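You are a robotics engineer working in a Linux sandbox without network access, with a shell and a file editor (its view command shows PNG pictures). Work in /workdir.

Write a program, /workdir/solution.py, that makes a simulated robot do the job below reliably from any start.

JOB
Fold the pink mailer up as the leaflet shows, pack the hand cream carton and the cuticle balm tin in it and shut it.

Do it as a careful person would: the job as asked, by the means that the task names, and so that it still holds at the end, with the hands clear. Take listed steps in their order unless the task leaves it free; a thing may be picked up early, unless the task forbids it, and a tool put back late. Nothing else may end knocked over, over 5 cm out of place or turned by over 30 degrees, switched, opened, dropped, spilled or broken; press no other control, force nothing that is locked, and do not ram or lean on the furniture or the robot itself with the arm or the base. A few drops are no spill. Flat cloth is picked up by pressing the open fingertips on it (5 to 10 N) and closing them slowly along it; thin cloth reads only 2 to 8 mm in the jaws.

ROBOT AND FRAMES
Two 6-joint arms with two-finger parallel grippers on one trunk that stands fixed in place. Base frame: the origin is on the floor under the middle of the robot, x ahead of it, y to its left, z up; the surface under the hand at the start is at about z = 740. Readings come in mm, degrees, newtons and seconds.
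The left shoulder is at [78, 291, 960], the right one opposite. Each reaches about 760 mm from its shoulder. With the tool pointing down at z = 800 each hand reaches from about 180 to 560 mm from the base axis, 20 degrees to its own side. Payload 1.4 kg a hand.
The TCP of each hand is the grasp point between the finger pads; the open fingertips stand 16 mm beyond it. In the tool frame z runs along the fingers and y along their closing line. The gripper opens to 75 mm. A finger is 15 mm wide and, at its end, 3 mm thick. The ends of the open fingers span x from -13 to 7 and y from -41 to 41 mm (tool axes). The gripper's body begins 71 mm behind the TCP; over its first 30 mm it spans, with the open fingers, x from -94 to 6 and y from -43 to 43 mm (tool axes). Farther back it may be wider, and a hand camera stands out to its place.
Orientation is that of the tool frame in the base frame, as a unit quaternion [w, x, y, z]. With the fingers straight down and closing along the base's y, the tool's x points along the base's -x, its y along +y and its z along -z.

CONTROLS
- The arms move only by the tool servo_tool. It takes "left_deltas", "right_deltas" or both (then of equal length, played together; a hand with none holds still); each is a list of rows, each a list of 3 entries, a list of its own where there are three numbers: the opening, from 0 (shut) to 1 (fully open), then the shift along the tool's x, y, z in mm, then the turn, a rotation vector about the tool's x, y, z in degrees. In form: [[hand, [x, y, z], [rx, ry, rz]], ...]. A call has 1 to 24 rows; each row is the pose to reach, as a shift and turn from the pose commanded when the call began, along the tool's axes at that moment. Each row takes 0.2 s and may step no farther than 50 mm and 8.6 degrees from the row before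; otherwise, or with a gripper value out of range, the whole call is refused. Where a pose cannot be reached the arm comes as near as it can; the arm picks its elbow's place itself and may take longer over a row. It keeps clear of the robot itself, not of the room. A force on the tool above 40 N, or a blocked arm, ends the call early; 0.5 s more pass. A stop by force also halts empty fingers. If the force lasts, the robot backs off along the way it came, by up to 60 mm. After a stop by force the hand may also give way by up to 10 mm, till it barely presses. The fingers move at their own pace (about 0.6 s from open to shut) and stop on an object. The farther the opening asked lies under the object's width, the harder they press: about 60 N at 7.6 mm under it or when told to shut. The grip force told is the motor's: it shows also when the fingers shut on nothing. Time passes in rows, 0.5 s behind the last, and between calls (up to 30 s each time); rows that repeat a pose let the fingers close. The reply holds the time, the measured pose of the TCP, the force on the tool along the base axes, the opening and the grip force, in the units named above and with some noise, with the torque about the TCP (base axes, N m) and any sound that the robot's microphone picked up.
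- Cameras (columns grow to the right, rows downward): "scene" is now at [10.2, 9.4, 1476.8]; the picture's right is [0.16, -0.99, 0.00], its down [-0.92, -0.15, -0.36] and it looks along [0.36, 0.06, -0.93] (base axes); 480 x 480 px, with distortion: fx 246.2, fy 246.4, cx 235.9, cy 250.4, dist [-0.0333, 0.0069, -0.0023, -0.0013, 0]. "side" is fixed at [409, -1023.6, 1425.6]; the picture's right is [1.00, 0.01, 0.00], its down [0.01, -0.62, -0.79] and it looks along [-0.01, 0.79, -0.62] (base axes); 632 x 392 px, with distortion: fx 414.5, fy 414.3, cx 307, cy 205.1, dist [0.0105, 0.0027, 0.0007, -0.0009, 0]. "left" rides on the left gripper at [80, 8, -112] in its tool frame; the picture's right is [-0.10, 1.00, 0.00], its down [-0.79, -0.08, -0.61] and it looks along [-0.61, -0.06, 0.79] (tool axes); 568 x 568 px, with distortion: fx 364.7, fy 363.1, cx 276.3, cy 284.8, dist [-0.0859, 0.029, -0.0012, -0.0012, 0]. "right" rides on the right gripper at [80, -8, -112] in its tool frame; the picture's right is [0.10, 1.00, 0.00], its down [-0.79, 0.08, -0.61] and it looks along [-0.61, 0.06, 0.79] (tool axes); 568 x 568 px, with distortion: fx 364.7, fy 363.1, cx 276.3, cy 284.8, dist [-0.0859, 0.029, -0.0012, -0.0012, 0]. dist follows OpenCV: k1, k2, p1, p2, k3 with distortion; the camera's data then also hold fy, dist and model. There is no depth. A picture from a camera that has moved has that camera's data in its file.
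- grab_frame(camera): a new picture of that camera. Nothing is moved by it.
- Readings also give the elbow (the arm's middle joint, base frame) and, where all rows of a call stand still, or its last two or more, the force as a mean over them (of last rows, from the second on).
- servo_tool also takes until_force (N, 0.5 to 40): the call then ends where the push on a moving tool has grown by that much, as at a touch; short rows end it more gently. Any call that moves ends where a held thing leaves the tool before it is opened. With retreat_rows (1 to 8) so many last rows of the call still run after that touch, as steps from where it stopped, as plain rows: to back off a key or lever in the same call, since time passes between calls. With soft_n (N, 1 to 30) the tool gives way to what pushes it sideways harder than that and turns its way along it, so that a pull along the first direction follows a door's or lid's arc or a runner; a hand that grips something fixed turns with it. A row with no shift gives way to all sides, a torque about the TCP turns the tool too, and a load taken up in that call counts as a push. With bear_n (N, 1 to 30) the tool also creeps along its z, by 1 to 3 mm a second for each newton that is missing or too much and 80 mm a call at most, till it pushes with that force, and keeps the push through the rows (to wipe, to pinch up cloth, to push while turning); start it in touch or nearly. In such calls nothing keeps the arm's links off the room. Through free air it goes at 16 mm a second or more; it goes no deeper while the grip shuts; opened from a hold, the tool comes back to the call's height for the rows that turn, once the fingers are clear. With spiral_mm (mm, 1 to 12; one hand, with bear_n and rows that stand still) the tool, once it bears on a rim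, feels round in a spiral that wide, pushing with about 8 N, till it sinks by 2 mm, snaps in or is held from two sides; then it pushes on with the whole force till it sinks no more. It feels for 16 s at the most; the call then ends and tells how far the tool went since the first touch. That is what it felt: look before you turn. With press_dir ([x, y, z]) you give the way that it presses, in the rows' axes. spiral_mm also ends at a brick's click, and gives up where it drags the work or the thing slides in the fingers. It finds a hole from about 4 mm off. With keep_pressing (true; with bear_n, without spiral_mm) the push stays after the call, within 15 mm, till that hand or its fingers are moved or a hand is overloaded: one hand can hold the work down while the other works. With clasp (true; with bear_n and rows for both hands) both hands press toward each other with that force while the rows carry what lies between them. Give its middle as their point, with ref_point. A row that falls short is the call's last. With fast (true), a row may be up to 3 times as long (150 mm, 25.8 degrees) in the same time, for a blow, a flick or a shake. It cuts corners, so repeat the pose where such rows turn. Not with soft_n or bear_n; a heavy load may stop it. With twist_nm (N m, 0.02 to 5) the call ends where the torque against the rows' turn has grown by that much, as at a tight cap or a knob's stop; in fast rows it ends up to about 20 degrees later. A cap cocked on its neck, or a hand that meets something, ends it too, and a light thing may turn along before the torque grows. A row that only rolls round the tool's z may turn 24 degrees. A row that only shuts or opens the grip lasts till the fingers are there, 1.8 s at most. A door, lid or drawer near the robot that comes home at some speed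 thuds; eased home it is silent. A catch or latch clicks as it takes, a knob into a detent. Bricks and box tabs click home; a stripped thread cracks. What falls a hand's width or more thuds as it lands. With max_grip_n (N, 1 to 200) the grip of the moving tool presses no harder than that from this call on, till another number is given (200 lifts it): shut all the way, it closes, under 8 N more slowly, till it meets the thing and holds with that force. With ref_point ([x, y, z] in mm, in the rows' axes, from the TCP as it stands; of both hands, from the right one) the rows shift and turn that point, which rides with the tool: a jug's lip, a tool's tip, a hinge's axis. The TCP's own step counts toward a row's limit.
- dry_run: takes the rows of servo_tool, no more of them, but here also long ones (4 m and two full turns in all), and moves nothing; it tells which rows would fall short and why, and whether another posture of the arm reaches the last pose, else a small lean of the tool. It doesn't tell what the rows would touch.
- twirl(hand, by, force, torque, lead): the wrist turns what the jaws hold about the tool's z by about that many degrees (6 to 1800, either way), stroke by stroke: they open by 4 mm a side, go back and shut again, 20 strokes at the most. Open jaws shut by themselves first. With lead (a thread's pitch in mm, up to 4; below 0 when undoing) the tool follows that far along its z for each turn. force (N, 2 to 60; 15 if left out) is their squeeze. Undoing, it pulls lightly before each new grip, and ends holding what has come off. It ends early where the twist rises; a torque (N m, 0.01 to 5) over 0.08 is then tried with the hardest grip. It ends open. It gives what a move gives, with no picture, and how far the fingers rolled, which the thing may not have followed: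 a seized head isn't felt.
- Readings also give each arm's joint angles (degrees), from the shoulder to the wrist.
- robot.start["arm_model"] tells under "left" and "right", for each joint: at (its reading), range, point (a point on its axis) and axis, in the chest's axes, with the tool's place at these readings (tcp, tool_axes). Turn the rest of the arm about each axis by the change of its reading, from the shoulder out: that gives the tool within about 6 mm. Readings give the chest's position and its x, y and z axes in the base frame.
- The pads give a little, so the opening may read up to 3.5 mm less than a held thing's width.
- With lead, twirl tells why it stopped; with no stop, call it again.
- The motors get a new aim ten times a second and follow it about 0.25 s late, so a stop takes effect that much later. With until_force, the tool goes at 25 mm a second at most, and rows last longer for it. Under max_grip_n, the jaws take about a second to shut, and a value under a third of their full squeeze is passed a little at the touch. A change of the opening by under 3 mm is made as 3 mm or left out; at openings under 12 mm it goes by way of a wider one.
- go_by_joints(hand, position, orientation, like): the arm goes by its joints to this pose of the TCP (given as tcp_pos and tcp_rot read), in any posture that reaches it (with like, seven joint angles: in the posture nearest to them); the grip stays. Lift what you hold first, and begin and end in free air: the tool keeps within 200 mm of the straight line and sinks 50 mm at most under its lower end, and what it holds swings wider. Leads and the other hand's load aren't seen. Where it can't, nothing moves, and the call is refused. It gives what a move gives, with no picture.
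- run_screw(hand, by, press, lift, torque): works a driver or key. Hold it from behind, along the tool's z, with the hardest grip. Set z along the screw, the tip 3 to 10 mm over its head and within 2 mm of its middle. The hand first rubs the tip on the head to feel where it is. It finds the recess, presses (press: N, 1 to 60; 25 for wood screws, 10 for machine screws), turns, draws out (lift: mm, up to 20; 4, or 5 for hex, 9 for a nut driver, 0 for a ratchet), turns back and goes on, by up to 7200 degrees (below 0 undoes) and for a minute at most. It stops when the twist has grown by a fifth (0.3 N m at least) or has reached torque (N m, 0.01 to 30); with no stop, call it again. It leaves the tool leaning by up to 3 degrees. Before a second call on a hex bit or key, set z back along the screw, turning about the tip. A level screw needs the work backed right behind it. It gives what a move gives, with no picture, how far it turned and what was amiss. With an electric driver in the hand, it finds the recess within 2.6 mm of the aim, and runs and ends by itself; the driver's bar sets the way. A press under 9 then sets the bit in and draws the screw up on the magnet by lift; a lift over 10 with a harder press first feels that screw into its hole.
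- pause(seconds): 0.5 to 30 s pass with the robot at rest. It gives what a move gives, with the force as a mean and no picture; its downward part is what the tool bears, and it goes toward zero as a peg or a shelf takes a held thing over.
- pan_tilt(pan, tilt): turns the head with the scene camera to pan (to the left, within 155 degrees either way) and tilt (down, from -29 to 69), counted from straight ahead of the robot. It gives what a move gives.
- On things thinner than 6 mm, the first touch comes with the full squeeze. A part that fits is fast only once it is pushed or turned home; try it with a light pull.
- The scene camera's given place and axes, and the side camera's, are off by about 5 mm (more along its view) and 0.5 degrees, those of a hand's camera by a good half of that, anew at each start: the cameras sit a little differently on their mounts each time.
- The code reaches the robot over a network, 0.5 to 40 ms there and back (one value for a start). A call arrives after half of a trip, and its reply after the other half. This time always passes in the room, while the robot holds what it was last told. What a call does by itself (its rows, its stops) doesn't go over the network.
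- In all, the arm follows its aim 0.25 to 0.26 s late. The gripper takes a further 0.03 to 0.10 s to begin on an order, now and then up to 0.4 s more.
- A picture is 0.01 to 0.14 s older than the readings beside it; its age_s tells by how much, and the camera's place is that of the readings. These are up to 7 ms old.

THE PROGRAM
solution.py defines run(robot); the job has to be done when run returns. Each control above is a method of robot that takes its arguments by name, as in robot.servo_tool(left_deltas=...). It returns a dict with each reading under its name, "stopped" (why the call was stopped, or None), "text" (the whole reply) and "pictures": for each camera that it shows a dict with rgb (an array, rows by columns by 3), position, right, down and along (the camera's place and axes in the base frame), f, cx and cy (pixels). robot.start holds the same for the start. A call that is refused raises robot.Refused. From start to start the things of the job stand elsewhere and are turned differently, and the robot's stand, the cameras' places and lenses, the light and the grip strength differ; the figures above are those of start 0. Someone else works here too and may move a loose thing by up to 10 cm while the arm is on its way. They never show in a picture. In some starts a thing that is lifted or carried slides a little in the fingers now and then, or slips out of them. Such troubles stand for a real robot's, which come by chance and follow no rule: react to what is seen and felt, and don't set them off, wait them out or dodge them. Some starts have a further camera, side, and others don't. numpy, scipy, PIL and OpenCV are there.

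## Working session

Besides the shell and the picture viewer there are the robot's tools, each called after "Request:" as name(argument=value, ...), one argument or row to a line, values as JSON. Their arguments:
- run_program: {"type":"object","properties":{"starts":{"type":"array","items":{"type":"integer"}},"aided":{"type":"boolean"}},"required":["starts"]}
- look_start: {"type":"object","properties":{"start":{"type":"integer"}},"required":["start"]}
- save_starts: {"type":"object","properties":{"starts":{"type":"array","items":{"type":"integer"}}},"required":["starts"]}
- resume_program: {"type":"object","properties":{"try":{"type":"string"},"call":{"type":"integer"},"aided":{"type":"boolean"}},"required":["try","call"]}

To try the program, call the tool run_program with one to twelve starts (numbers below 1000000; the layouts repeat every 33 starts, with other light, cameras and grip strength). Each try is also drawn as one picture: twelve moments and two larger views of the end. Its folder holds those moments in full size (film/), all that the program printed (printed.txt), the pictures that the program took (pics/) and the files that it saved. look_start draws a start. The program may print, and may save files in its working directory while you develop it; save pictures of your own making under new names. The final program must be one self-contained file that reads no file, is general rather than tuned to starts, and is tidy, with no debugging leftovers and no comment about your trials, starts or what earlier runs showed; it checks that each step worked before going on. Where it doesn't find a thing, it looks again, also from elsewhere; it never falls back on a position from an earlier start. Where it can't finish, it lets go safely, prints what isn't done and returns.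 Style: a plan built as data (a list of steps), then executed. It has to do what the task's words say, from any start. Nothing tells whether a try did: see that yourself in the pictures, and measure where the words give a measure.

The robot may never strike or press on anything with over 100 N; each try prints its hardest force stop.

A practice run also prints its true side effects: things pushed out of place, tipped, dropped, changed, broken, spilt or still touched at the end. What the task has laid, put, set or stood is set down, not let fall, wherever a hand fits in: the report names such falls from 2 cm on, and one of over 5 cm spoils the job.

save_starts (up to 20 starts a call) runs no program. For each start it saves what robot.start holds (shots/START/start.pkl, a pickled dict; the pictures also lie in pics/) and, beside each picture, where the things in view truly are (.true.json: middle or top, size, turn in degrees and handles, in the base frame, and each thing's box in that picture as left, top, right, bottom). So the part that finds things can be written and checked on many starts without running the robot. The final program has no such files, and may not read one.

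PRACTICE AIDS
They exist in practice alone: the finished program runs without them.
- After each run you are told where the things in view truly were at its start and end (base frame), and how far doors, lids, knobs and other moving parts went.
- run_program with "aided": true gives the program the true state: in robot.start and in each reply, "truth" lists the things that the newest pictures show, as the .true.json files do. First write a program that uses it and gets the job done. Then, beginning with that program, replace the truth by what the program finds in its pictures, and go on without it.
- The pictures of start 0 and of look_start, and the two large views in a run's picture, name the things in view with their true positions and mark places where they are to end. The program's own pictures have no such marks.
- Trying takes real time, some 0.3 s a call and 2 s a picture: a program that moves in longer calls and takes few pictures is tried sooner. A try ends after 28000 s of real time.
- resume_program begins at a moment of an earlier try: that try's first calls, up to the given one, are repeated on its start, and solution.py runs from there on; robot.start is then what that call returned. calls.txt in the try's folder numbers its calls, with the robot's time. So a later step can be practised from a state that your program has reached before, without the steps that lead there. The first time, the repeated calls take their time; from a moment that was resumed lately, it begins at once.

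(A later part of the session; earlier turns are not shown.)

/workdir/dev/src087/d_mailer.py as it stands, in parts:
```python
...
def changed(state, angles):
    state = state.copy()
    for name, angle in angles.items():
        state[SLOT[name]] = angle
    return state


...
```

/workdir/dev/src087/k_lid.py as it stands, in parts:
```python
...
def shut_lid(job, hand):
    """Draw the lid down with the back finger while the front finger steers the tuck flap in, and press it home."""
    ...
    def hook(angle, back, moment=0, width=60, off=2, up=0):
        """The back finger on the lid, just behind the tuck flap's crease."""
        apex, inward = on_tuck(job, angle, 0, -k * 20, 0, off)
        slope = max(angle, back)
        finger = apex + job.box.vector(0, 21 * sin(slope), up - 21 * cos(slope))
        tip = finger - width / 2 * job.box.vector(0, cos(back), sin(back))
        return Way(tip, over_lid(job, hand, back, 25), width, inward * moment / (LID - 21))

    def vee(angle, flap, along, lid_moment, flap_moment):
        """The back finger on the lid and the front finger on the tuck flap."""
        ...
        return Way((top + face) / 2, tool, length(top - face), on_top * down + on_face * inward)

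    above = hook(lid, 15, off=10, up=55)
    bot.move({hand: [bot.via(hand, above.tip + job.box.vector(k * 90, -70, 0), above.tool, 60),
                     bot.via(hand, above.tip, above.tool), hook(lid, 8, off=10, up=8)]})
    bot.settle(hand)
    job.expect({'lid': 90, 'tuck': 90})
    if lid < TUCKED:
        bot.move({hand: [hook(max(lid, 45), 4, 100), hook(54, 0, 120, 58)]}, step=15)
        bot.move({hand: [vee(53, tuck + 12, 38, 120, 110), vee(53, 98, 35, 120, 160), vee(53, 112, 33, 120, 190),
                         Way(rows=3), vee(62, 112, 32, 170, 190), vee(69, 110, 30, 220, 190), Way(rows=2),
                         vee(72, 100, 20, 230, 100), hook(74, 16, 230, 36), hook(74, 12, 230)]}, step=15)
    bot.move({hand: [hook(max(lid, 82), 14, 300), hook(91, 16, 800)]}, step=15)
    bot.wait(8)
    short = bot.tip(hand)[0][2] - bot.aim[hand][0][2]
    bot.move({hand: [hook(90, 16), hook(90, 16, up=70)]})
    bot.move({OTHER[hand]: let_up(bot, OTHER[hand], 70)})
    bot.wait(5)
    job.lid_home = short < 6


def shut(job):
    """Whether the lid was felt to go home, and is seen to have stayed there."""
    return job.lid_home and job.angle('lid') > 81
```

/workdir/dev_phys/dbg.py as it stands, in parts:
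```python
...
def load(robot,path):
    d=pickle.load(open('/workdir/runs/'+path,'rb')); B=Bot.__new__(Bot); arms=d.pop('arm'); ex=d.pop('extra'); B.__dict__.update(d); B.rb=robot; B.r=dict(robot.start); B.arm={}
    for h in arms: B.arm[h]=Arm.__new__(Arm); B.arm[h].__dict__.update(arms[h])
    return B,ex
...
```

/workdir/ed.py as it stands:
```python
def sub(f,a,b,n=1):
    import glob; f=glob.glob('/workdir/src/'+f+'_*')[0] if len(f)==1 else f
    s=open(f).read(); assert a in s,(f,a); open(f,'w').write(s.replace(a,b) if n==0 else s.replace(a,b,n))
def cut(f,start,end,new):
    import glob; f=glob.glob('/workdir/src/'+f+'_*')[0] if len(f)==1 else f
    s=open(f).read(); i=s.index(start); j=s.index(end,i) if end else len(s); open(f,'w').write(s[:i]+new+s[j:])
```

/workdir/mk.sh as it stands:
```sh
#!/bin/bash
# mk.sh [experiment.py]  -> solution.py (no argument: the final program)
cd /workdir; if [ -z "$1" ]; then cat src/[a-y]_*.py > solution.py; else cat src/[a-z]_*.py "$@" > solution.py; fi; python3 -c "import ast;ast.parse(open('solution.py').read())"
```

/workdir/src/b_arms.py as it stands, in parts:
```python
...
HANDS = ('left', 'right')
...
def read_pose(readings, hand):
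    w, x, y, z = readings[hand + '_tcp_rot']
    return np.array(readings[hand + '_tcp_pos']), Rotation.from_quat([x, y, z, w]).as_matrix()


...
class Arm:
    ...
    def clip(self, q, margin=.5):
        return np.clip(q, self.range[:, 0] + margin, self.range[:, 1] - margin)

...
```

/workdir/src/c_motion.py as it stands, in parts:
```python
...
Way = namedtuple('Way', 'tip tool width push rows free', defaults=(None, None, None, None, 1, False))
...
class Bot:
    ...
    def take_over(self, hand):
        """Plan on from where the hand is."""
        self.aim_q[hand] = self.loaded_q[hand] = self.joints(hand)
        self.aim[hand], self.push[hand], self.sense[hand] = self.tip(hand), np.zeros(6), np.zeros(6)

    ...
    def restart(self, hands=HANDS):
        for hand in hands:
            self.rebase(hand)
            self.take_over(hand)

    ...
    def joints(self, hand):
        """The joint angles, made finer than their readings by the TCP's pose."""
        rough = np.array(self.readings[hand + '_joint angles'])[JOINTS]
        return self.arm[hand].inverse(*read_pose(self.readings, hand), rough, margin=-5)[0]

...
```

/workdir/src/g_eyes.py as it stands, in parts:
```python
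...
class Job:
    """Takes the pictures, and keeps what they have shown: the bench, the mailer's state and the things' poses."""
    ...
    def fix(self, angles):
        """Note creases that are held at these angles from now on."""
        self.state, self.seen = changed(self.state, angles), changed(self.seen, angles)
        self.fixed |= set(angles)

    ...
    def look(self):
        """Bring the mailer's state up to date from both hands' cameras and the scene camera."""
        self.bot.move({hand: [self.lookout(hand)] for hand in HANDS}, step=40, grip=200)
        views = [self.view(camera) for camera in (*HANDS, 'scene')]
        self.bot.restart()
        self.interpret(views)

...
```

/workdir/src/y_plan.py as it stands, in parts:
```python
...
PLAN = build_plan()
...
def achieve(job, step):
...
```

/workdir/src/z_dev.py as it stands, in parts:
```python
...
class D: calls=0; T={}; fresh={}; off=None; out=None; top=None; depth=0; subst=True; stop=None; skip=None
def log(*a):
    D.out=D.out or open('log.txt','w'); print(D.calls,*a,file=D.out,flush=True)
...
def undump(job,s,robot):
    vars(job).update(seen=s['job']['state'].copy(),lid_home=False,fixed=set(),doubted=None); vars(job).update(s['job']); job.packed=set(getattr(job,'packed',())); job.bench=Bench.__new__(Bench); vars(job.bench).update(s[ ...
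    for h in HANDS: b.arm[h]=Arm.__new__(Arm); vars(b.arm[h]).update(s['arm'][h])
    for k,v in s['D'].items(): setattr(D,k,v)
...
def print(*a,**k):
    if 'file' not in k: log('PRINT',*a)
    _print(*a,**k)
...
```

View /workdir/v.png

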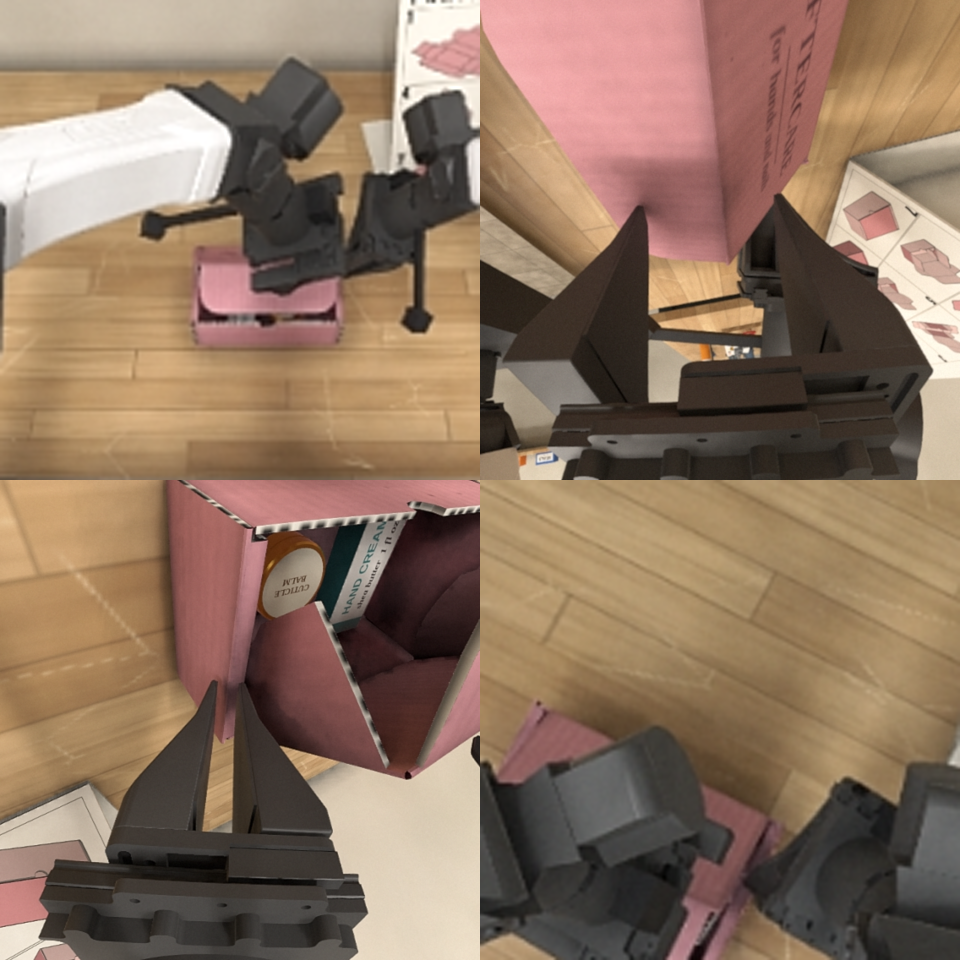

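Request:
resume_program(
  try="runs/087_start51",
  call=681,
  aided=true,
)

```text
start 51: the program ran to its end; ended at 1235 s after 4 calls; force stops 0; side effects: ac box flap is still touched; ac box right roll is still touched; picture: runs/093_start51/film.png
truly, at the start (base frame, mm): pink mailer middle [431.0, 67.0, 741.0], turned -81.0 degrees; hand cream carton middle [528.0, 360.0, 750.0], turned -150.0 degrees; pink mailer inside top [435.0, 68.0, 743.0], turned -81.0 degrees; cuticle balm tin middle [314.0, -233.0, 749.0], turned -30.0 degrees; pink mailer right front ear middle [364.0, -60.0, 741.0], turned to -0.0 degrees (shut 90.0, open 0.0); pink mailer front wall middle [345.0, 53.0, 741.0], turned to 0.0 degrees (shut 90.0, open 0.0); pink mailer right outer wall middle [451.0, -56.0, 741.0], turned to -0.0 degrees (shut 90.0, open 0.0); pink mailer right wall top middle [456.0, -91.0, 741.0], turned to 0.0 degrees (shut 90.0, open 0.0); pink mailer right inner wall middle [462.0, -125.0, 741.0], turned to 0.0 degrees (shut 90.0, open 0.0); pink mailer left front ear middle [328.0, 167.0, 741.0], turned to -0.0 degrees (shut 90.0, open 0.0); pink mailer right back ear middle [535.0, -33.0, 741.0], turned to 0.0 degrees (shut 90.0, open 0.0); pink mailer left inner wall middle [401.0, 259.0, 741.0], turned to 0.0 degrees (shut 90.0, open 0.0); pink mailer back wall middle [518.0, 81.0, 741.0], turned to -0.0 degrees (shut 90.0, open 0.0); pink mailer left outer wall middle [412.0, 190.0, 741.0], turned to -0.0 degrees (shut 90.0, open 0.0); pink mailer left wall top middle [406.0, 225.0, 741.0], turned to 0.0 degrees (shut 90.0, open 0.0)
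truly, at the end (base frame, mm): pink mailer middle [457.0, -6.0, 741.0], turned -105.0 degrees; hand cream carton middle [464.0, 27.0, 753.0], turned 165.0 degrees; pink mailer inside top [461.0, -7.0, 743.0], turned -105.0 degrees; cuticle balm tin middle [445.0, -31.0, 752.0], turned -104.0 degrees; pink mailer right wall top middle [434.0, -93.0, 804.0], turned to 90.9 degrees (shut 90.0, open 0.0); pink mailer right lid wing middle [439.0, -84.0, 823.0], turned to 95.0 degrees (shut 90.0, open 0.0); pink mailer tuck flap middle [418.0, 4.0, 854.0], turned to 93.9 degrees (shut 90.0, open 0.0); pink mailer right outer wall middle [433.0, -97.0, 773.0], turned to 89.7 degrees (shut 90.0, open 0.0); pink mailer right inner wall middle [435.0, -90.0, 773.0], turned to 88.7 degrees (shut 90.0, open 0.0); pink mailer lid middle [474.0, -11.0, 841.0], turned to 51.1 degrees (shut 90.0, open 0.0); pink mailer front wall middle [403.0, 8.0, 773.0], turned to 90.9 degrees (shut 90.0, open 0.0); pink mailer back wall middle [513.0, -21.0, 773.0], turned to 87.7 degrees (shut 90.0, open 0.0); pink mailer left lid wing middle [480.0, 70.0, 824.0], turned to 95.1 degrees (shut 90.0, open 0.0); pink mailer left wall top middle [480.0, 81.0, 804.0], turned to 92.4 degrees (shut 90.0, open 0.0); pink mailer left inner wall middle [479.0, 77.0, 773.0], turned to 86.9 degrees (shut 90.0, open 0.0); pink mailer left outer wall middle [481.0, 84.0, 773.0], turned to 89.6 degrees (shut 90.0, open 0.0)
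truly, parts that move: pink mailer right front ear turns from 90 (shut) to 0 (open) degrees: -0 at the start, -0 to 90 on the way, 89.5 at the end; pink mailer front wall turns from 90 (shut) to 0 (open) degrees: 0 at the start, 0 to 90.9 on the way, 90.9 at the end; pink mailer right outer wall turns from 90 (shut) to 0 (open) degrees: -0 at the start, -0 to 90.4 on the way, 89.7 at the end; pink mailer right wall top turns from 90 (shut) to 0 (open) degrees: 0 at the start, 0 to 90.9 on the way, 90.9 at the end; pink mailer right inner wall turns from 90 (shut) to 0 (open) degrees: 0 at the start, 0 to 88.7 on the way, 88.7 at the end; pink mailer left front ear turns from 90 (shut) to 0 (open) degrees: -0 at the start, -0 to -0 on the way, -0 at the end; pink mailer right back ear turns from 90 (shut) to 0 (open) degrees: 0 at the start, 0 to 0 on the way, 0 at the end; pink mailer left inner wall turns from 90 (shut) to 0 (open) degrees: 0 at the start, 0 to 86.9 on the way, 86.9 at the end
```

```bash
cd /workdir; cat > four.py <<'P'
import cv2,numpy as np,glob,sys
d=sorted(glob.glob('/workdir/runs/*'))[-1]; print(open(d+'/log.txt').read()[-1500:])
fs=sorted(glob.glob(d+'/pics/*.png'))[-4:]
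ims=[]
for f in fs:
    im=cv2.imread(f)
    if 'scene' in f: im=im[130:290,150:310]
    if 'side' in f: im=im[150:350,195:395]
    ims.append(cv2.resize(im,(380,380),interpolation=cv2.INTER_CUBIC))
cv2.imwrite('/workdir/v.png',np.hstack(ims))
P
python3 four.py
```

```text
127    >  [454.3  -0.1 255.8] front=91 back=88 lid=51 tuck=94 LW=95 LO=90 LT=92 LI=87 RFE=90 RW=95 RO=90 RT=91 RI=89 | l[ 30 -51 109] d[ 0  0 -0] w38 r[94 14 61] d[ 0  0 -0] w10
127 left [454.3  -0.1 255.8] [[-0.97, -0.12, -0.19], [-0.22, 0.75, 0.62], [0.06, 0.65, -0.76]] [-4.4, 1.8, 0.8]
127 right [454.3  -0.1 255.8] [[0.14, -0.97, -0.22], [-0.83, -0.24, 0.51], [-0.54, 0.11, -0.83]] [2.8, 0.0, 18.1]
```

View /workdir/v.png

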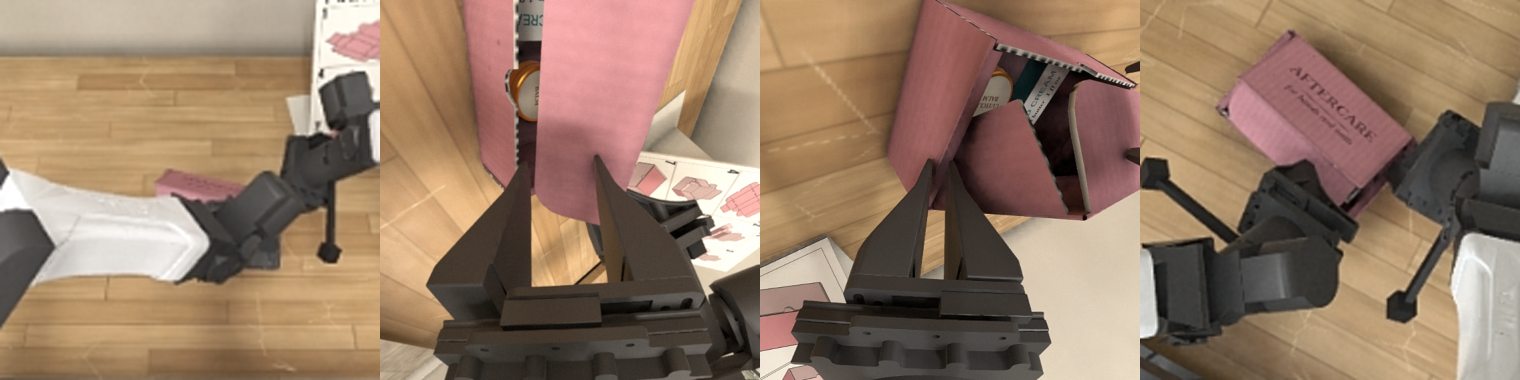

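```bash
cd /workdir; cat > e4.py <<'P'
D.subst=False
def run(robot):
    job=Job.__new__(Job); undump(job,pickle.load(gzip.open(glob.glob('/workdir/runs/088_start51/s0124*')[0])),robot); bot=job.bot; bot.readings.update(robot.start); D.job=job
    job.state=changed(np.r_[426.3,-2.4,271.8,np.full(16,90.)],{'lid':LID0,'tuck':TUCK0,'left wing':95,'right wing':95}); job.seen=job.state.copy()
    job.fix({f'{h} {n}':a for h in HANDS for n,a in (('top',86),('inner',94),('front ear',90),('back ear',90))})
    bot.sent['right'],bot.sent_q['right']=read_pose(bot.readings,'right'),bot.joints('right'); bot.take_over('right'); bot.restart(['left']); bot.width={'left':60,'right':8}
    g=globals(); hr=g['hold_ridge']; g['hold_ridge']=lambda *a:None; mv=bot.move; n=[0]
    def move(p,*a,**k):
        n[0]+=1
        if n[0]==1: p={'left':p['left'][-1:]}
        if 'right' in p and 'left' not in p: bot.restart(['right'])
        mv(p,*a,**k)
    bot.move=move; D.cams=('scene',); D.trace=TR
    shut_lid(job,'left'); D.trace=0; del bot.move; g['hold_ridge']=hr; job.look(); log(job.lid_home)
    if not shut(job): job.tries['shut the lid']=1; achieve(job,PLAN[-1]); log(shut(job))
LID0,TUCK0,TR=41,60,3
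P
./mk.sh e4.py
```

```text
(no output)
```

Request:
resume_program(
  try="runs/087_start51",
  call=679,
  aided=true,
)

```text
start 51: the program ran to its end; ended at 1274 s after 54 calls; force stops 0; side effects: none; picture: runs/094_start51/film.png
truly, at the start (base frame, mm): pink mailer middle [431.0, 67.0, 741.0], turned -81.0 degrees; hand cream carton middle [528.0, 360.0, 750.0], turned -150.0 degrees; pink mailer inside top [435.0, 68.0, 743.0], turned -81.0 degrees; cuticle balm tin middle [314.0, -233.0, 749.0], turned -30.0 degrees; pink mailer right front ear middle [364.0, -60.0, 741.0], turned to -0.0 degrees (shut 90.0, open 0.0); pink mailer front wall middle [345.0, 53.0, 741.0], turned to 0.0 degrees (shut 90.0, open 0.0); pink mailer right outer wall middle [451.0, -56.0, 741.0], turned to -0.0 degrees (shut 90.0, open 0.0); pink mailer right wall top middle [456.0, -91.0, 741.0], turned to 0.0 degrees (shut 90.0, open 0.0); pink mailer right inner wall middle [462.0, -125.0, 741.0], turned to 0.0 degrees (shut 90.0, open 0.0); pink mailer left front ear middle [328.0, 167.0, 741.0], turned to -0.0 degrees (shut 90.0, open 0.0); pink mailer right back ear middle [535.0, -33.0, 741.0], turned to 0.0 degrees (shut 90.0, open 0.0); pink mailer left inner wall middle [401.0, 259.0, 741.0], turned to 0.0 degrees (shut 90.0, open 0.0); pink mailer back wall middle [518.0, 81.0, 741.0], turned to -0.0 degrees (shut 90.0, open 0.0); pink mailer left outer wall middle [412.0, 190.0, 741.0], turned to -0.0 degrees (shut 90.0, open 0.0); pink mailer left wall top middle [406.0, 225.0, 741.0], turned to 0.0 degrees (shut 90.0, open 0.0)
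truly, at the end (base frame, mm): pink mailer middle [429.0, -7.0, 741.0], turned -89.0 degrees; pink mailer left wall top middle [428.0, 83.0, 804.0], turned to 92.6 degrees (shut 90.0, open 0.0); pink mailer right wall top middle [430.0, -97.0, 804.0], turned to 90.6 degrees (shut 90.0, open 0.0); pink mailer left outer wall middle [428.0, 86.0, 773.0], turned to 89.6 degrees (shut 90.0, open 0.0); pink mailer right outer wall middle [430.0, -101.0, 773.0], turned to 89.6 degrees (shut 90.0, open 0.0); pink mailer left inner wall middle [428.0, 79.0, 773.0], turned to 86.8 degrees (shut 90.0, open 0.0); pink mailer left lid wing middle [430.0, 73.0, 779.0], turned to 95.1 degrees (shut 90.0, open 0.0); pink mailer right inner wall middle [430.0, -94.0, 773.0], turned to 88.7 degrees (shut 90.0, open 0.0); pink mailer right lid wing middle [431.0, -87.0, 779.0], turned to 95.1 degrees (shut 90.0, open 0.0); pink mailer lid middle [430.0, -7.0, 802.0], turned to 91.5 degrees (shut 90.0, open 0.0); pink mailer front wall middle [372.0, -8.0, 773.0], turned to 89.3 degrees (shut 90.0, open 0.0); pink mailer tuck flap middle [375.0, -8.0, 772.0], turned to 88.1 degrees (shut 90.0, open 0.0); pink mailer back wall middle [485.0, -7.0, 773.0], turned to 90.9 degrees (shut 90.0, open 0.0); leaflet middle [696.0, -380.0, 873.0], turned -83.0 degrees
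truly, parts that move: pink mailer right front ear turns from 90 (shut) to 0 (open) degrees: -0 at the start, -0 to 90 on the way, 89.5 at the end; pink mailer front wall turns from 90 (shut) to 0 (open) degrees: 0 at the start, 0 to 89.6 on the way, 89.3 at the end; pink mailer right outer wall turns from 90 (shut) to 0 (open) degrees: -0 at the start, -0 to 90.4 on the way, 89.6 at the end; pink mailer right wall top turns from 90 (shut) to 0 (open) degrees: 0 at the start, 0 to 91.7 on the way, 90.6 at the end; pink mailer right inner wall turns from 90 (shut) to 0 (open) degrees: 0 at the start, 0 to 88.7 on the way, 88.7 at the end; pink mailer left front ear turns from 90 (shut) to 0 (open) degrees: -0 at the start, -0 to -0 on the way, -0 at the end; pink mailer right back ear turns from 90 (shut) to 0 (open) degrees: 0 at the start, 0 to 0 on the way, 0 at the end; pink mailer left inner wall turns from 90 (shut) to 0 (open) degrees: 0 at the start, 0 to 86.8 on the way, 86.8 at the end
```

```bash
cd /workdir; d=$(ls -d runs/* | tail -1); echo $d; sed -E 's/(LFE|LBE|LO|LT|LI|RFE|RBE|RO|RT|RI|front|LW|RW)[=~][0-9]+(\([-+0-9]+\))? ?//g; s/ r\[[^]]*\] d\[[^]]*\] w[0-9]+$//; s/ +/ /g' $d/log.txt
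```

```text
runs/094_start51
127 > [426.3 -2.4 271.8] back=91 lid=44 tuck=61 | l[ 19 -25 142] d[-0.9 -4.1 3.4] w59
129 > [426.3 -2.4 271.8] back=91 lid=44 tuck=61 | l[ 19 -25 141] d[-1.4 -4.8 3.3] w59
131 > [426.3 -2.4 271.8] back=91 lid=44 tuck=61 | l[ 21 -25 143] d[ 0 -4 -3.4] w59
133 > [426.3 -2.4 271.8] back=91 lid=44 tuck=63 | l[ 20 -25 141] d[ 0.3 -5.3 -4 ] w59
135 > [426.3 -2.4 271.8] back=91 lid=44 tuck=63 | l[ 20 -26 140] d[ 1.7 -4.9 1.3] w59
137 > [426.3 -1.4 271.8] back=91 lid=56 tuck=57 | l[ 19 -46 117] d[2.2 4.6 7.2] w59
139 > [426.3 -1.4 271.8] back=91 lid=56 tuck=65 | l[ 18 -40 111] d[-1.7 -5.7 4.2] w53
141 > [426.3 -1.4 271.8] back=91 lid=58 tuck=80 | l[ 19 -37 108] d[ 0.4 -11.7 -6.3] w46
143 > [426.3 -1.4 271.8] back=90 lid=59 tuck=102 | l[ 19 -32 105] d[ 2.6 -13.8 -8.7] w36
145 > [426.3 -1.4 271.8] back=90 lid=61 tuck=106 | l[ 19 -31 102] d[ 3.9 -14.2 -10 ] w36
147 > [426.3 -1.4 271.8] back=90 lid=67 tuck=108 | l[ 18 -34 92] d[ 7.6 -7.9 4.3] w36
149 > [426.3 -1.4 271.8] back=89 lid=72 tuck=109 | l[ 19 -36 83] d[ 8.9 -6.7 5.3] w34
151 > [426.3 -1.4 271.8] back=90 lid=71 tuck=111 | l[ 17 -34 86] d[ 3.1 -8.2 -0.9] w32
153 > [426.3 -1.4 271.8] back=90 lid=73 tuck=106 | l[ 18 -36 85] d[6.8 3.1 3 ] w31
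155 > [426.3 -1.4 271.8] back=91 lid=78 tuck=100 | l[ 16 -48 81] d[ 6 11.2 4.7] w37
157 > [426.3 -1.4 271.8] back=91 lid=78 tuck=100 | l[ 15 -63 80] d[1.2 4.9 4.6] w60
159 > [426.3 -1.4 271.8] back=91 lid=91 tuck=88 | l[ 13 -66 57] d[14.7 15.5 20.1] w60
161 > [426.3 -1.4 271.8] back=91 lid=92 tuck=88 | l[ 14 -67 54] d[28.9 28.2 40.7] w60
164 > [426.3 -1.4 271.8] back=91 lid=92 tuck=88 | l[ 21 -61 81] d[ -4.6 -1.8 -10.3] w60
166 > [426.3 -1.4 271.8] back=91 lid=92 tuck=88 | l[ 23 -61 128] d[-1.7 -1.1 -9.7] w60
167 !! rebase moved right [2.6 2.3 4.1]
169 > [426.3 -1.4 271.8] back=91 lid=92 tuck=88 | l[ 23 -61 128] d[-1.9 -1.2 -9.6] w60
171 > [426.3 -1.4 271.8] back=91 lid=92 tuck=88 | l[ 23 -61 128] d[-1.8 -1.1 -9.5] w60
178 look 1.3s [426.3 -1.4 271.8] err[-0.3 -0.4 -0.5] back=91 lid=92 tuck=88 
178 True
```

```bash
cd /workdir && ./mk.sh e3.py
```

```text
(no output)
```

Request:
resume_program(
  try="runs/087_start51",
  call=680,
  aided=true,
)

```text
start 51: the program ran to its end; ended at 1229 s after 4 calls; force stops 0; side effects: ac box lid is still touched; ac box right roll is still touched; picture: runs/095_start51/film.png
truly, at the start (base frame, mm): pink mailer middle [431.0, 67.0, 741.0], turned -81.0 degrees; hand cream carton middle [528.0, 360.0, 750.0], turned -150.0 degrees; pink mailer inside top [435.0, 68.0, 743.0], turned -81.0 degrees; cuticle balm tin middle [314.0, -233.0, 749.0], turned -30.0 degrees; pink mailer right front ear middle [364.0, -60.0, 741.0], turned to -0.0 degrees (shut 90.0, open 0.0); pink mailer front wall middle [345.0, 53.0, 741.0], turned to 0.0 degrees (shut 90.0, open 0.0); pink mailer right outer wall middle [451.0, -56.0, 741.0], turned to -0.0 degrees (shut 90.0, open 0.0); pink mailer right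 wall top middle [456.0, -91.0, 741.0], turned to 0.0 degrees (shut 90.0, open 0.0); pink mailer right inner wall middle [462.0, -125.0, 741.0], turned to 0.0 degrees (shut 90.0, open 0.0); pink mailer left front ear middle [328.0, 167.0, 741.0], turned to -0.0 degrees (shut 90.0, open 0.0); pink mailer right back ear middle [535.0, -33.0, 741.0], turned to 0.0 degrees (shut 90.0, open 0.0); pink mailer left inner wall middle [401.0, 259.0, 741.0], turned to 0.0 degrees (shut 90.0, open 0.0); pink mailer back wall middle [518.0, 81.0, 741.0], turned to -0.0 degrees (shut 90.0, open 0.0); pink mailer left outer wall middle [412.0, 190.0, 741.0], turned to -0.0 degrees (shut 90.0, open 0.0); pink mailer left wall top middle [406.0, 225.0, 741.0], turned to 0.0 degrees (shut 90.0, open 0.0)
truly, at the end (base frame, mm): pink mailer middle [429.0, -8.0, 741.0], turned -89.0 degrees; hand cream carton middle [426.0, 26.0, 753.0], turned -180.0 degrees; pink mailer inside top [433.0, -8.0, 743.0], turned -89.0 degrees; cuticle balm tin middle [424.0, -35.0, 752.0], turned -88.0 degrees; pink mailer right wall top middle [430.0, -97.0, 804.0], turned to 90.7 degrees (shut 90.0, open 0.0); pink mailer right lid wing middle [425.0, -88.0, 811.0], turned to 95.1 degrees (shut 90.0, open 0.0); pink mailer tuck flap middle [363.0, -8.0, 843.0], turned to 57.2 degrees (shut 90.0, open 0.0); pink mailer right outer wall middle [430.0, -101.0, 773.0], turned to 90.4 degrees (shut 90.0, open 0.0); pink mailer right inner wall middle [430.0, -93.0, 773.0], turned to 88.7 degrees (shut 90.0, open 0.0); pink mailer right front ear middle [398.0, -98.0, 772.0], turned to 90.0 degrees (shut 90.0, open 0.0); pink mailer lid middle [436.0, -7.0, 831.0], turned to 60.5 degrees (shut 90.0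, open 0.0); pink mailer front wall middle [372.0, -8.0, 773.0], turned to 89.6 degrees (shut 90.0, open 0.0); pink mailer back wall middle [485.0, -7.0, 773.0], turned to 90.9 degrees (shut 90.0, open 0.0); pink mailer left wall top middle [428.0, 83.0, 804.0], turned to 93.0 degrees (shut 90.0, open 0.0); pink mailer left inner wall middle [428.0, 79.0, 773.0], turned to 86.4 degrees (shut 90.0, open 0.0); pink mailer left back ear middle [459.0, 83.0, 771.0], turned to 89.5 degrees (shut 90.0, open 0.0)
truly, parts that move: pink mailer right front ear turns from 90 (shut) to 0 (open) degrees: -0 at the start, -0 to 90 on the way, 90 at the end; pink mailer front wall turns from 90 (shut) to 0 (open) degrees: 0 at the start, 0 to 89.6 on the way, 89.6 at the end; pink mailer right outer wall turns from 90 (shut) to 0 (open) degrees: -0 at the start, -0 to 90.4 on the way, 90.4 at the end; pink mailer right wall top turns from 90 (shut) to 0 (open) degrees: 0 at the start, 0 to 90.7 on the way, 90.7 at the end; pink mailer right inner wall turns from 90 (shut) to 0 (open) degrees: 0 at the start, 0 to 88.7 on the way, 88.7 at the end; pink mailer left front ear turns from 90 (shut) to 0 (open) degrees: -0 at the start, -0 to -0 on the way, -0 at the end; pink mailer right back ear turns from 90 (shut) to 0 (open) degrees: 0 at the start, 0 to 0 on the way, 0 at the end; pink mailer left inner wall turns from 90 (shut) to 0 (open) degrees: 0 at the start, 0 to 86.4 on the way, 86.4 at the end
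```

```bash
cd /workdir; python3 four.py
```

```text
127    >  [426.3  -2.4 271.8] front=90 back=91 lid=60 tuck=57 LBE=90 LW=95 LT=93 LI=86 RFE=90 RW=95 RO=90 RT=91 RI=89 | l[ 17 -53 112] d[0 0 0] w59 r[94 12 61] d[ 0  0 -0] w10
127 left [426.3  -2.4 271.8] [[-0.91, 0.0, -0.42], [0.0, 1.0, -0.01], [0.42, -0.01, -0.91]] [-3.0, 2.1, 0.2]
127 right [426.3  -2.4 271.8] [[-0.13, -0.97, -0.21], [-0.86, 0.01, 0.51], [-0.49, 0.24, -0.84]] [2.5, -0.7, 19.7]
```

View /workdir/v.png

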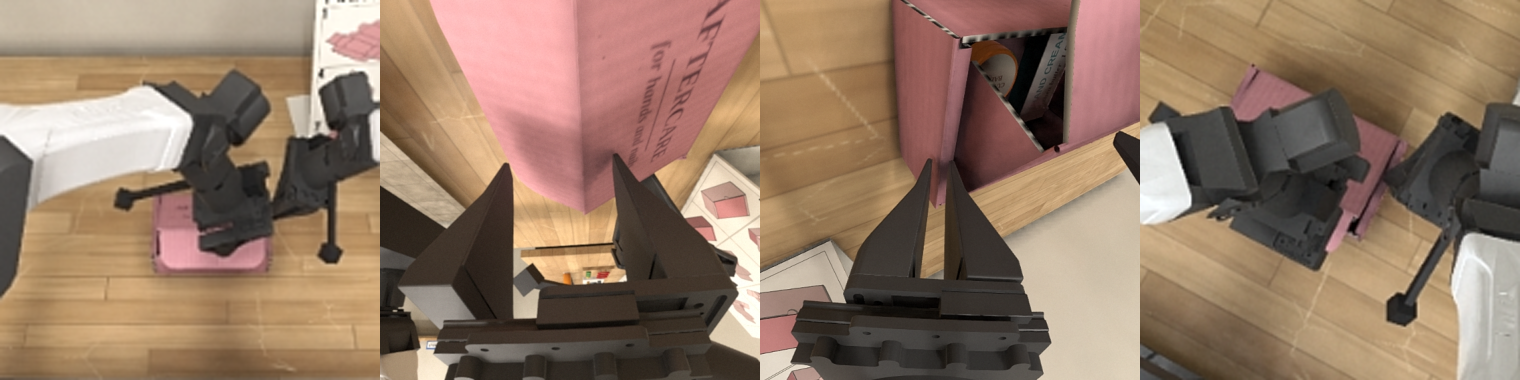

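```bash
cd /workdir && python3 - <<'P'
exec(open('ed.py').read())
cut('k',"        bot.move({hand: [hook(max(lid, 45), 4, 100)","    bot.move({hand: [hook(max(lid, 82)","""        bot.move({hand: [hook(np.clip(lid, 44, 48), 4, 60), hook(48, 2, 80, 58)]}, step=8)
        bot.move({hand: [vee(48, tuck + 16, 38, 90, 110), vee(46, 100, 35, 90, 160), vee(46, 122, 32, 90, 210),
                         Way(rows=3), vee(58, 122, 31, 160, 210), vee(68, 116, 29, 220, 200), Way(rows=2),
                         vee(72, 102, 20, 230, 100), hook(74, 16, 230, 36), hook(74, 12, 230)]}, step=15)
""")
P
sed -i 's/TR=41,60,3/TR=41,60,2/' e4.py; ./mk.sh e4.py; cat > last.sh <<'P'
d=$(ls -d runs/* | tail -1); echo $d; sed -E 's/(LFE|LBE|LO|LT|LI|RFE|RBE|RO|RT|RI|front|LW|RW)[=~][0-9]+(\([-+0-9]+\))? ?//g; s/ r\[[^]]*\] d\[[^]]*\] w[0-9]+$//; s/ d\[[^]]*\]//g; s/ +/ /g' $d/log.txt
P
chmod +x last.sh
```

```text
(no output)
```

Request:
resume_program(
  try="runs/087_start51",
  call=679,
  aided=true,
)

```text
start 51: the program ran to its end; ended at 1281 s after 73 calls; force stops 0; side effects: none; picture: runs/096_start51/film.png
truly, at the start (base frame, mm): pink mailer middle [431.0, 67.0, 741.0], turned -81.0 degrees; hand cream carton middle [528.0, 360.0, 750.0], turned -150.0 degrees; pink mailer inside top [435.0, 68.0, 743.0], turned -81.0 degrees; cuticle balm tin middle [314.0, -233.0, 749.0], turned -30.0 degrees; pink mailer right front ear middle [364.0, -60.0, 741.0], turned to -0.0 degrees (shut 90.0, open 0.0); pink mailer front wall middle [345.0, 53.0, 741.0], turned to 0.0 degrees (shut 90.0, open 0.0); pink mailer right outer wall middle [451.0, -56.0, 741.0], turned to -0.0 degrees (shut 90.0, open 0.0); pink mailer right wall top middle [456.0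, -91.0, 741.0], turned to 0.0 degrees (shut 90.0, open 0.0); pink mailer right inner wall middle [462.0, -125.0, 741.0], turned to 0.0 degrees (shut 90.0, open 0.0); pink mailer left front ear middle [328.0, 167.0, 741.0], turned to -0.0 degrees (shut 90.0, open 0.0); pink mailer right back ear middle [535.0, -33.0, 741.0], turned to 0.0 degrees (shut 90.0, open 0.0); pink mailer left inner wall middle [401.0, 259.0, 741.0], turned to 0.0 degrees (shut 90.0, open 0.0); pink mailer back wall middle [518.0, 81.0, 741.0], turned to -0.0 degrees (shut 90.0, open 0.0); pink mailer left outer wall middle [412.0, 190.0, 741.0], turned to -0.0 degrees (shut 90.0, open 0.0); pink mailer left wall top middle [406.0, 225.0, 741.0], turned to 0.0 degrees (shut 90.0, open 0.0)
truly, at the end (base frame, mm): pink mailer middle [428.0, -7.0, 741.0], turned -92.0 degrees; pink mailer right wall top middle [425.0, -97.0, 805.0], turned to 90.3 degrees (shut 90.0, open 0.0); pink mailer left wall top middle [431.0, 84.0, 804.0], turned to 92.5 degrees (shut 90.0, open 0.0); pink mailer right outer wall middle [425.0, -100.0, 773.0], turned to 89.6 degrees (shut 90.0, open 0.0); pink mailer left outer wall middle [431.0, 87.0, 773.0], turned to 89.6 degrees (shut 90.0, open 0.0); pink mailer right inner wall middle [426.0, -93.0, 773.0], turned to 89.0 degrees (shut 90.0, open 0.0); pink mailer left inner wall middle [431.0, 80.0, 773.0], turned to 86.8 degrees (shut 90.0, open 0.0); pink mailer right lid wing middle [427.0, -87.0, 779.0], turned to 95.0 degrees (shut 90.0, open 0.0); pink mailer left lid wing middle [432.0, 73.0, 779.0], turned to 95.1 degrees (shut 90.0, open 0.0); pink mailer lid middle [429.0, -7.0, 802.0], turned to 91.5 degrees (shut 90.0, open 0.0); pink mailer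 front wall middle [371.0, -5.0, 773.0], turned to 89.4 degrees (shut 90.0, open 0.0); pink mailer tuck flap middle [374.0, -5.0, 772.0], turned to 88.1 degrees (shut 90.0, open 0.0); pink mailer back wall middle [484.0, -8.0, 773.0], turned to 90.9 degrees (shut 90.0, open 0.0); leaflet middle [696.0, -380.0, 873.0], turned -83.0 degrees
truly, parts that move: pink mailer right front ear turns from 90 (shut) to 0 (open) degrees: -0 at the start, -0 to 90 on the way, 89.5 at the end; pink mailer front wall turns from 90 (shut) to 0 (open) degrees: 0 at the start, 0 to 89.6 on the way, 89.4 at the end; pink mailer right outer wall turns from 90 (shut) to 0 (open) degrees: -0 at the start, -0 to 90.4 on the way, 89.6 at the end; pink mailer right wall top turns from 90 (shut) to 0 (open) degrees: 0 at the start, 0 to 90.9 on the way, 90.3 at the end; pink mailer right inner wall turns from 90 (shut) to 0 (open) degrees: 0 at the start, 0 to 89 on the way, 89 at the end; pink mailer left front ear turns from 90 (shut) to 0 (open) degrees: -0 at the start, -0 to -0 on the way, -0 at the end; pink mailer right back ear turns from 90 (shut) to 0 (open) degrees: 0 at the start, 0 to 0 on the way, 0 at the end; pink mailer left inner wall turns from 90 (shut) to 0 (open) degrees: 0 at the start, 0 to 86.8 on the way, 86.8 at the end
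```

```bash
cd /workdir && ./last.sh
```

```text
runs/096_start51
127 > [426.3 -2.4 271.8] back=91 lid=44 tuck=61 | l[ 19 -25 142] w59
129 > [426.3 -2.4 271.8] back=91 lid=44 tuck=62 | l[ 20 -25 141] w59
131 > [426.3 -2.4 271.8] back=91 lid=43 tuck=62 | l[ 20 -23 144] w59
133 > [426.3 -2.4 271.8] back=91 lid=43 tuck=62 | l[ 20 -23 144] w59
135 > [426.3 -2.4 271.8] back=91 lid=43 tuck=62 | l[ 21 -24 143] w59
137 > [426.3 -1.4 271.8] back=91 lid=47 tuck=61 | l[ 21 -31 133] w59
139 > [426.3 -1.4 271.8] back=91 lid=51 tuck=60 | l[ 22 -41 122] w59
141 > [426.3 -1.4 271.8] back=91 lid=52 tuck=68 | l[ 18 -36 118] w53
143 > [426.3 -1.4 271.8] back=91 lid=54 tuck=80 | l[ 20 -34 114] w48
145 > [426.3 -1.4 271.8] back=90 lid=53 tuck=95 | l[ 20 -28 116] w42
147 > [426.3 -1.4 271.8] back=89 lid=56 tuck=105 | l[ 20 -27 112] w35
149 > [426.3 -1.4 270.8] back=88 lid=58 tuck=112 | l[ 20 -26 110] w31
151 > [426.3 -1.4 270.8] back=88 lid=58 tuck=112 | l[ 20 -26 110] w31
153 > [426.3 -1.4 270.8] back=88 lid=65 tuck=113 | l[ 20 -30 98] w31
155 > [426.3 -1.4 270.8] back=89 lid=68 tuck=115 | l[ 19 -33 91] w30
157 > [426.3 -1.4 270.8] back=89 lid=71 tuck=114 | l[ 19 -34 86] w31
159 > [426.3 -1.4 270.8] back=89 lid=71 tuck=113 | l[ 19 -33 87] w31
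160 !! ['stopped in row 2 (left hand): the held thing left the tool; the commanded pose is now the measured one'] shut_lid:29 F 1 2
164 > [437.3 1.7 270.8] back=90 lid=71 tuck=102 | l[ 19 -40 88] w31
166 > [437.3 1.7 270.8] back=90 lid=71 tuck=102 | l[ 19 -39 88] w31
168 > [437.3 1.7 270.8] back=90 lid=72 tuck=102 | l[ 20 -44 87] w34
170 > [429.3 -1.4 268.8] back=91 lid=78 tuck=100 | l[ 18 -48 81] w34
172 > [425.3 -0.4 268.8] back=91 lid=78 tuck=99 | l[ 18 -60 79] w60
174 > [425.3 -0.4 268.8] back=91 lid=87 tuck=92 | l[ 18 -62 64] w60
176 > [425.3 -0.4 268.8] back=91 lid=92 tuck=88 | l[ 16 -63 56] w60
178 > [425.3 -0.4 268.8] back=91 lid=92 tuck=88 | l[ 16 -62 54] w60
181 > [425.3 -1.4 268.8] back=91 lid=92 tuck=88 | l[ 23 -56 62] w60
183 > [425.3 -1.4 268.8] back=91 lid=92 tuck=88 | l[ 26 -59 106] w60
185 > [425.3 -1.4 268.8] back=91 lid=92 tuck=88 | l[ 26 -58 129] w60
188 > [425.3 -1.4 268.8] back=91 lid=92 tuck=88 | l[ 25 -58 130] w60
190 > [425.3 -1.4 268.8] back=91 lid=92 tuck=88 | l[ 26 -58 130] w60
197 look 1.4s [425.3 -1.4 268.8] err[-0.3 0. 0.2] back=91 lid=92 tuck=88 
197 True
```

```bash
cd /workdir && python3 - <<'P'
exec(open('ed.py').read())
cut('k',"        bot.move({hand: [vee(48, tuck + 16","    bot.move({hand: [hook(max(lid, 82)","""        bot.move({hand: [vee(47, tuck + 16, 38, 70, 110), vee(45, 100, 35, 60, 150), vee(45, 119, 33, 60, 190),
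                         Way(rows=3), vee(57, 119, 32, 150, 200), vee(68, 115, 30, 220, 200), Way(rows=2),
                         vee(72, 98, 24, 230, 100), hook(74, 16, 230, 40), hook(74, 12, 230)]}, step=15)
""")
P
sed -i 's/TR=41,60,2/TR=41,60,4/' e4.py; ./mk.sh e4.py
```

```text
(no output)
```

Request:
resume_program(
  try="runs/087_start51",
  call=679,
  aided=true,
)

```text
start 51: the program ran to its end; ended at 1271 s after 46 calls; force stops 0; side effects: none; picture: runs/097_start51/film.png
truly, at the start (base frame, mm): pink mailer middle [431.0, 67.0, 741.0], turned -81.0 degrees; hand cream carton middle [528.0, 360.0, 750.0], turned -150.0 degrees; pink mailer inside top [435.0, 68.0, 743.0], turned -81.0 degrees; cuticle balm tin middle [314.0, -233.0, 749.0], turned -30.0 degrees; pink mailer right front ear middle [364.0, -60.0, 741.0], turned to -0.0 degrees (shut 90.0, open 0.0); pink mailer front wall middle [345.0, 53.0, 741.0], turned to 0.0 degrees (shut 90.0, open 0.0); pink mailer right outer wall middle [451.0, -56.0, 741.0], turned to -0.0 degrees (shut 90.0, open 0.0); pink mailer right wall top middle [456.0, -91.0, 741.0], turned to 0.0 degrees (shut 90.0, open 0.0); pink mailer right inner wall middle [462.0, -125.0, 741.0], turned to 0.0 degrees (shut 90.0, open 0.0); pink mailer left front ear middle [328.0, 167.0, 741.0], turned to -0.0 degrees (shut 90.0, open 0.0); pink mailer right back ear middle [535.0, -33.0, 741.0], turned to 0.0 degrees (shut 90.0, open 0.0); pink mailer left inner wall middle [401.0, 259.0, 741.0], turned to 0.0 degrees (shut 90.0, open 0.0); pink mailer back wall middle [518.0, 81.0, 741.0], turned to -0.0 degrees (shut 90.0, open 0.0); pink mailer left outer wall middle [412.0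, 190.0, 741.0], turned to -0.0 degrees (shut 90.0, open 0.0); pink mailer left wall top middle [406.0, 225.0, 741.0], turned to 0.0 degrees (shut 90.0, open 0.0)
truly, at the end (base frame, mm): pink mailer middle [429.0, -7.0, 741.0], turned -90.0 degrees; pink mailer left wall top middle [428.0, 83.0, 804.0], turned to 92.6 degrees (shut 90.0, open 0.0); pink mailer right wall top middle [430.0, -97.0, 804.0], turned to 90.7 degrees (shut 90.0, open 0.0); pink mailer left outer wall middle [428.0, 86.0, 773.0], turned to 89.6 degrees (shut 90.0, open 0.0); pink mailer right outer wall middle [430.0, -101.0, 773.0], turned to 89.6 degrees (shut 90.0, open 0.0); pink mailer left inner wall middle [428.0, 79.0, 773.0], turned to 86.8 degrees (shut 90.0, open 0.0); pink mailer left lid wing middle [430.0, 73.0, 779.0], turned to 95.1 degrees (shut 90.0, open 0.0); pink mailer right inner wall middle [430.0, -94.0, 773.0], turned to 88.7 degrees (shut 90.0, open 0.0); pink mailer right lid wing middle [431.0, -87.0, 779.0], turned to 95.1 degrees (shut 90.0, open 0.0); pink mailer lid middle [430.0, -7.0, 802.0], turned to 91.5 degrees (shut 90.0, open 0.0); pink mailer front wall middle [372.0, -8.0, 773.0], turned to 89.4 degrees (shut 90.0, open 0.0); pink mailer tuck flap middle [375.0, -8.0, 772.0], turned to 88.1 degrees (shut 90.0, open 0.0); pink mailer back wall middle [485.0, -7.0, 773.0], turned to 90.9 degrees (shut 90.0, open 0.0); leaflet middle [696.0, -380.0, 873.0], turned -83.0 degrees
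truly, parts that move: pink mailer right front ear turns from 90 (shut) to 0 (open) degrees: -0 at the start, -0 to 90 on the way, 89.5 at the end; pink mailer front wall turns from 90 (shut) to 0 (open) degrees: 0 at the start, 0 to 89.6 on the way, 89.4 at the end; pink mailer right outer wall turns from 90 (shut) to 0 (open) degrees: -0 at the start, -0 to 90.4 on the way, 89.6 at the end; pink mailer right wall top turns from 90 (shut) to 0 (open) degrees: 0 at the start, 0 to 91.4 on the way, 90.7 at the end; pink mailer right inner wall turns from 90 (shut) to 0 (open) degrees: 0 at the start, 0 to 88.7 on the way, 88.7 at the end; pink mailer left front ear turns from 90 (shut) to 0 (open) degrees: -0 at the start, -0 to -0 on the way, -0 at the end; pink mailer right back ear turns from 90 (shut) to 0 (open) degrees: 0 at the start, 0 to 0 on the way, 0 at the end; pink mailer left inner wall turns from 90 (shut) to 0 (open) degrees: 0 at the start, 0 to 86.8 on the way, 86.8 at the end
```

```bash
cd /workdir && ./last.sh
```

```text
runs/097_start51
127 > [426.3 -2.4 271.8] back=91 lid=44 tuck=61 | l[ 19 -25 142] w59
129 > [426.3 -2.4 271.8] back=91 lid=44 tuck=62 | l[ 20 -25 141] w59
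131 > [426.3 -2.4 271.8] back=91 lid=44 tuck=62 | l[ 20 -25 141] w59
133 > [426.3 -2.4 271.8] back=91 lid=44 tuck=62 | l[ 20 -24 142] w59
135 > [426.3 -2.4 271.8] back=91 lid=50 tuck=60 | l[ 19 -41 123] w59
137 > [426.3 -1.4 271.8] back=91 lid=53 tuck=79 | l[ 19 -33 115] w47
139 > [426.3 -1.4 271.8] back=89 lid=54 tuck=105 | l[ 19 -25 115] w36
141 > [426.3 -1.4 271.8] back=89 lid=55 tuck=112 | l[ 19 -24 113] w33
143 > [426.3 -1.4 271.8] back=89 lid=68 tuck=114 | l[ 18 -33 92] w33
145 > [426.3 -1.4 270.8] back=89 lid=72 tuck=111 | l[ 19 -34 85] w33
147 > [426.3 -1.4 270.8] back=89 lid=73 tuck=101 | l[ 19 -37 85] w33
149 > [426.3 -1.4 270.8] back=90 lid=73 tuck=102 | l[ 20 -44 86] w41
151 > [426.3 -1.4 270.8] back=91 lid=75 tuck=101 | l[ 18 -55 83] w60
153 > [426.3 -1.4 270.8] back=91 lid=92 tuck=88 | l[ 15 -63 56] w60
155 > [426.3 -1.4 270.8] back=91 lid=92 tuck=88 | l[ 14 -63 54] w60
158 > [426.3 -1.4 270.8] back=91 lid=92 tuck=88 | l[ 23 -60 107] w60
160 > [426.3 -1.4 270.8] back=91 lid=92 tuck=88 | l[ 22 -60 129] w60
161 !! rebase moved right [2.4 2.6 3.9]
163 > [426.3 -1.4 270.8] back=91 lid=92 tuck=88 | l[ 22 -60 129] w60
170 look 1.4s [426.3 -1.4 270.8] err[-0.4 -0.2 0.4] back=91 lid=92 tuck=88 
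170 True
```

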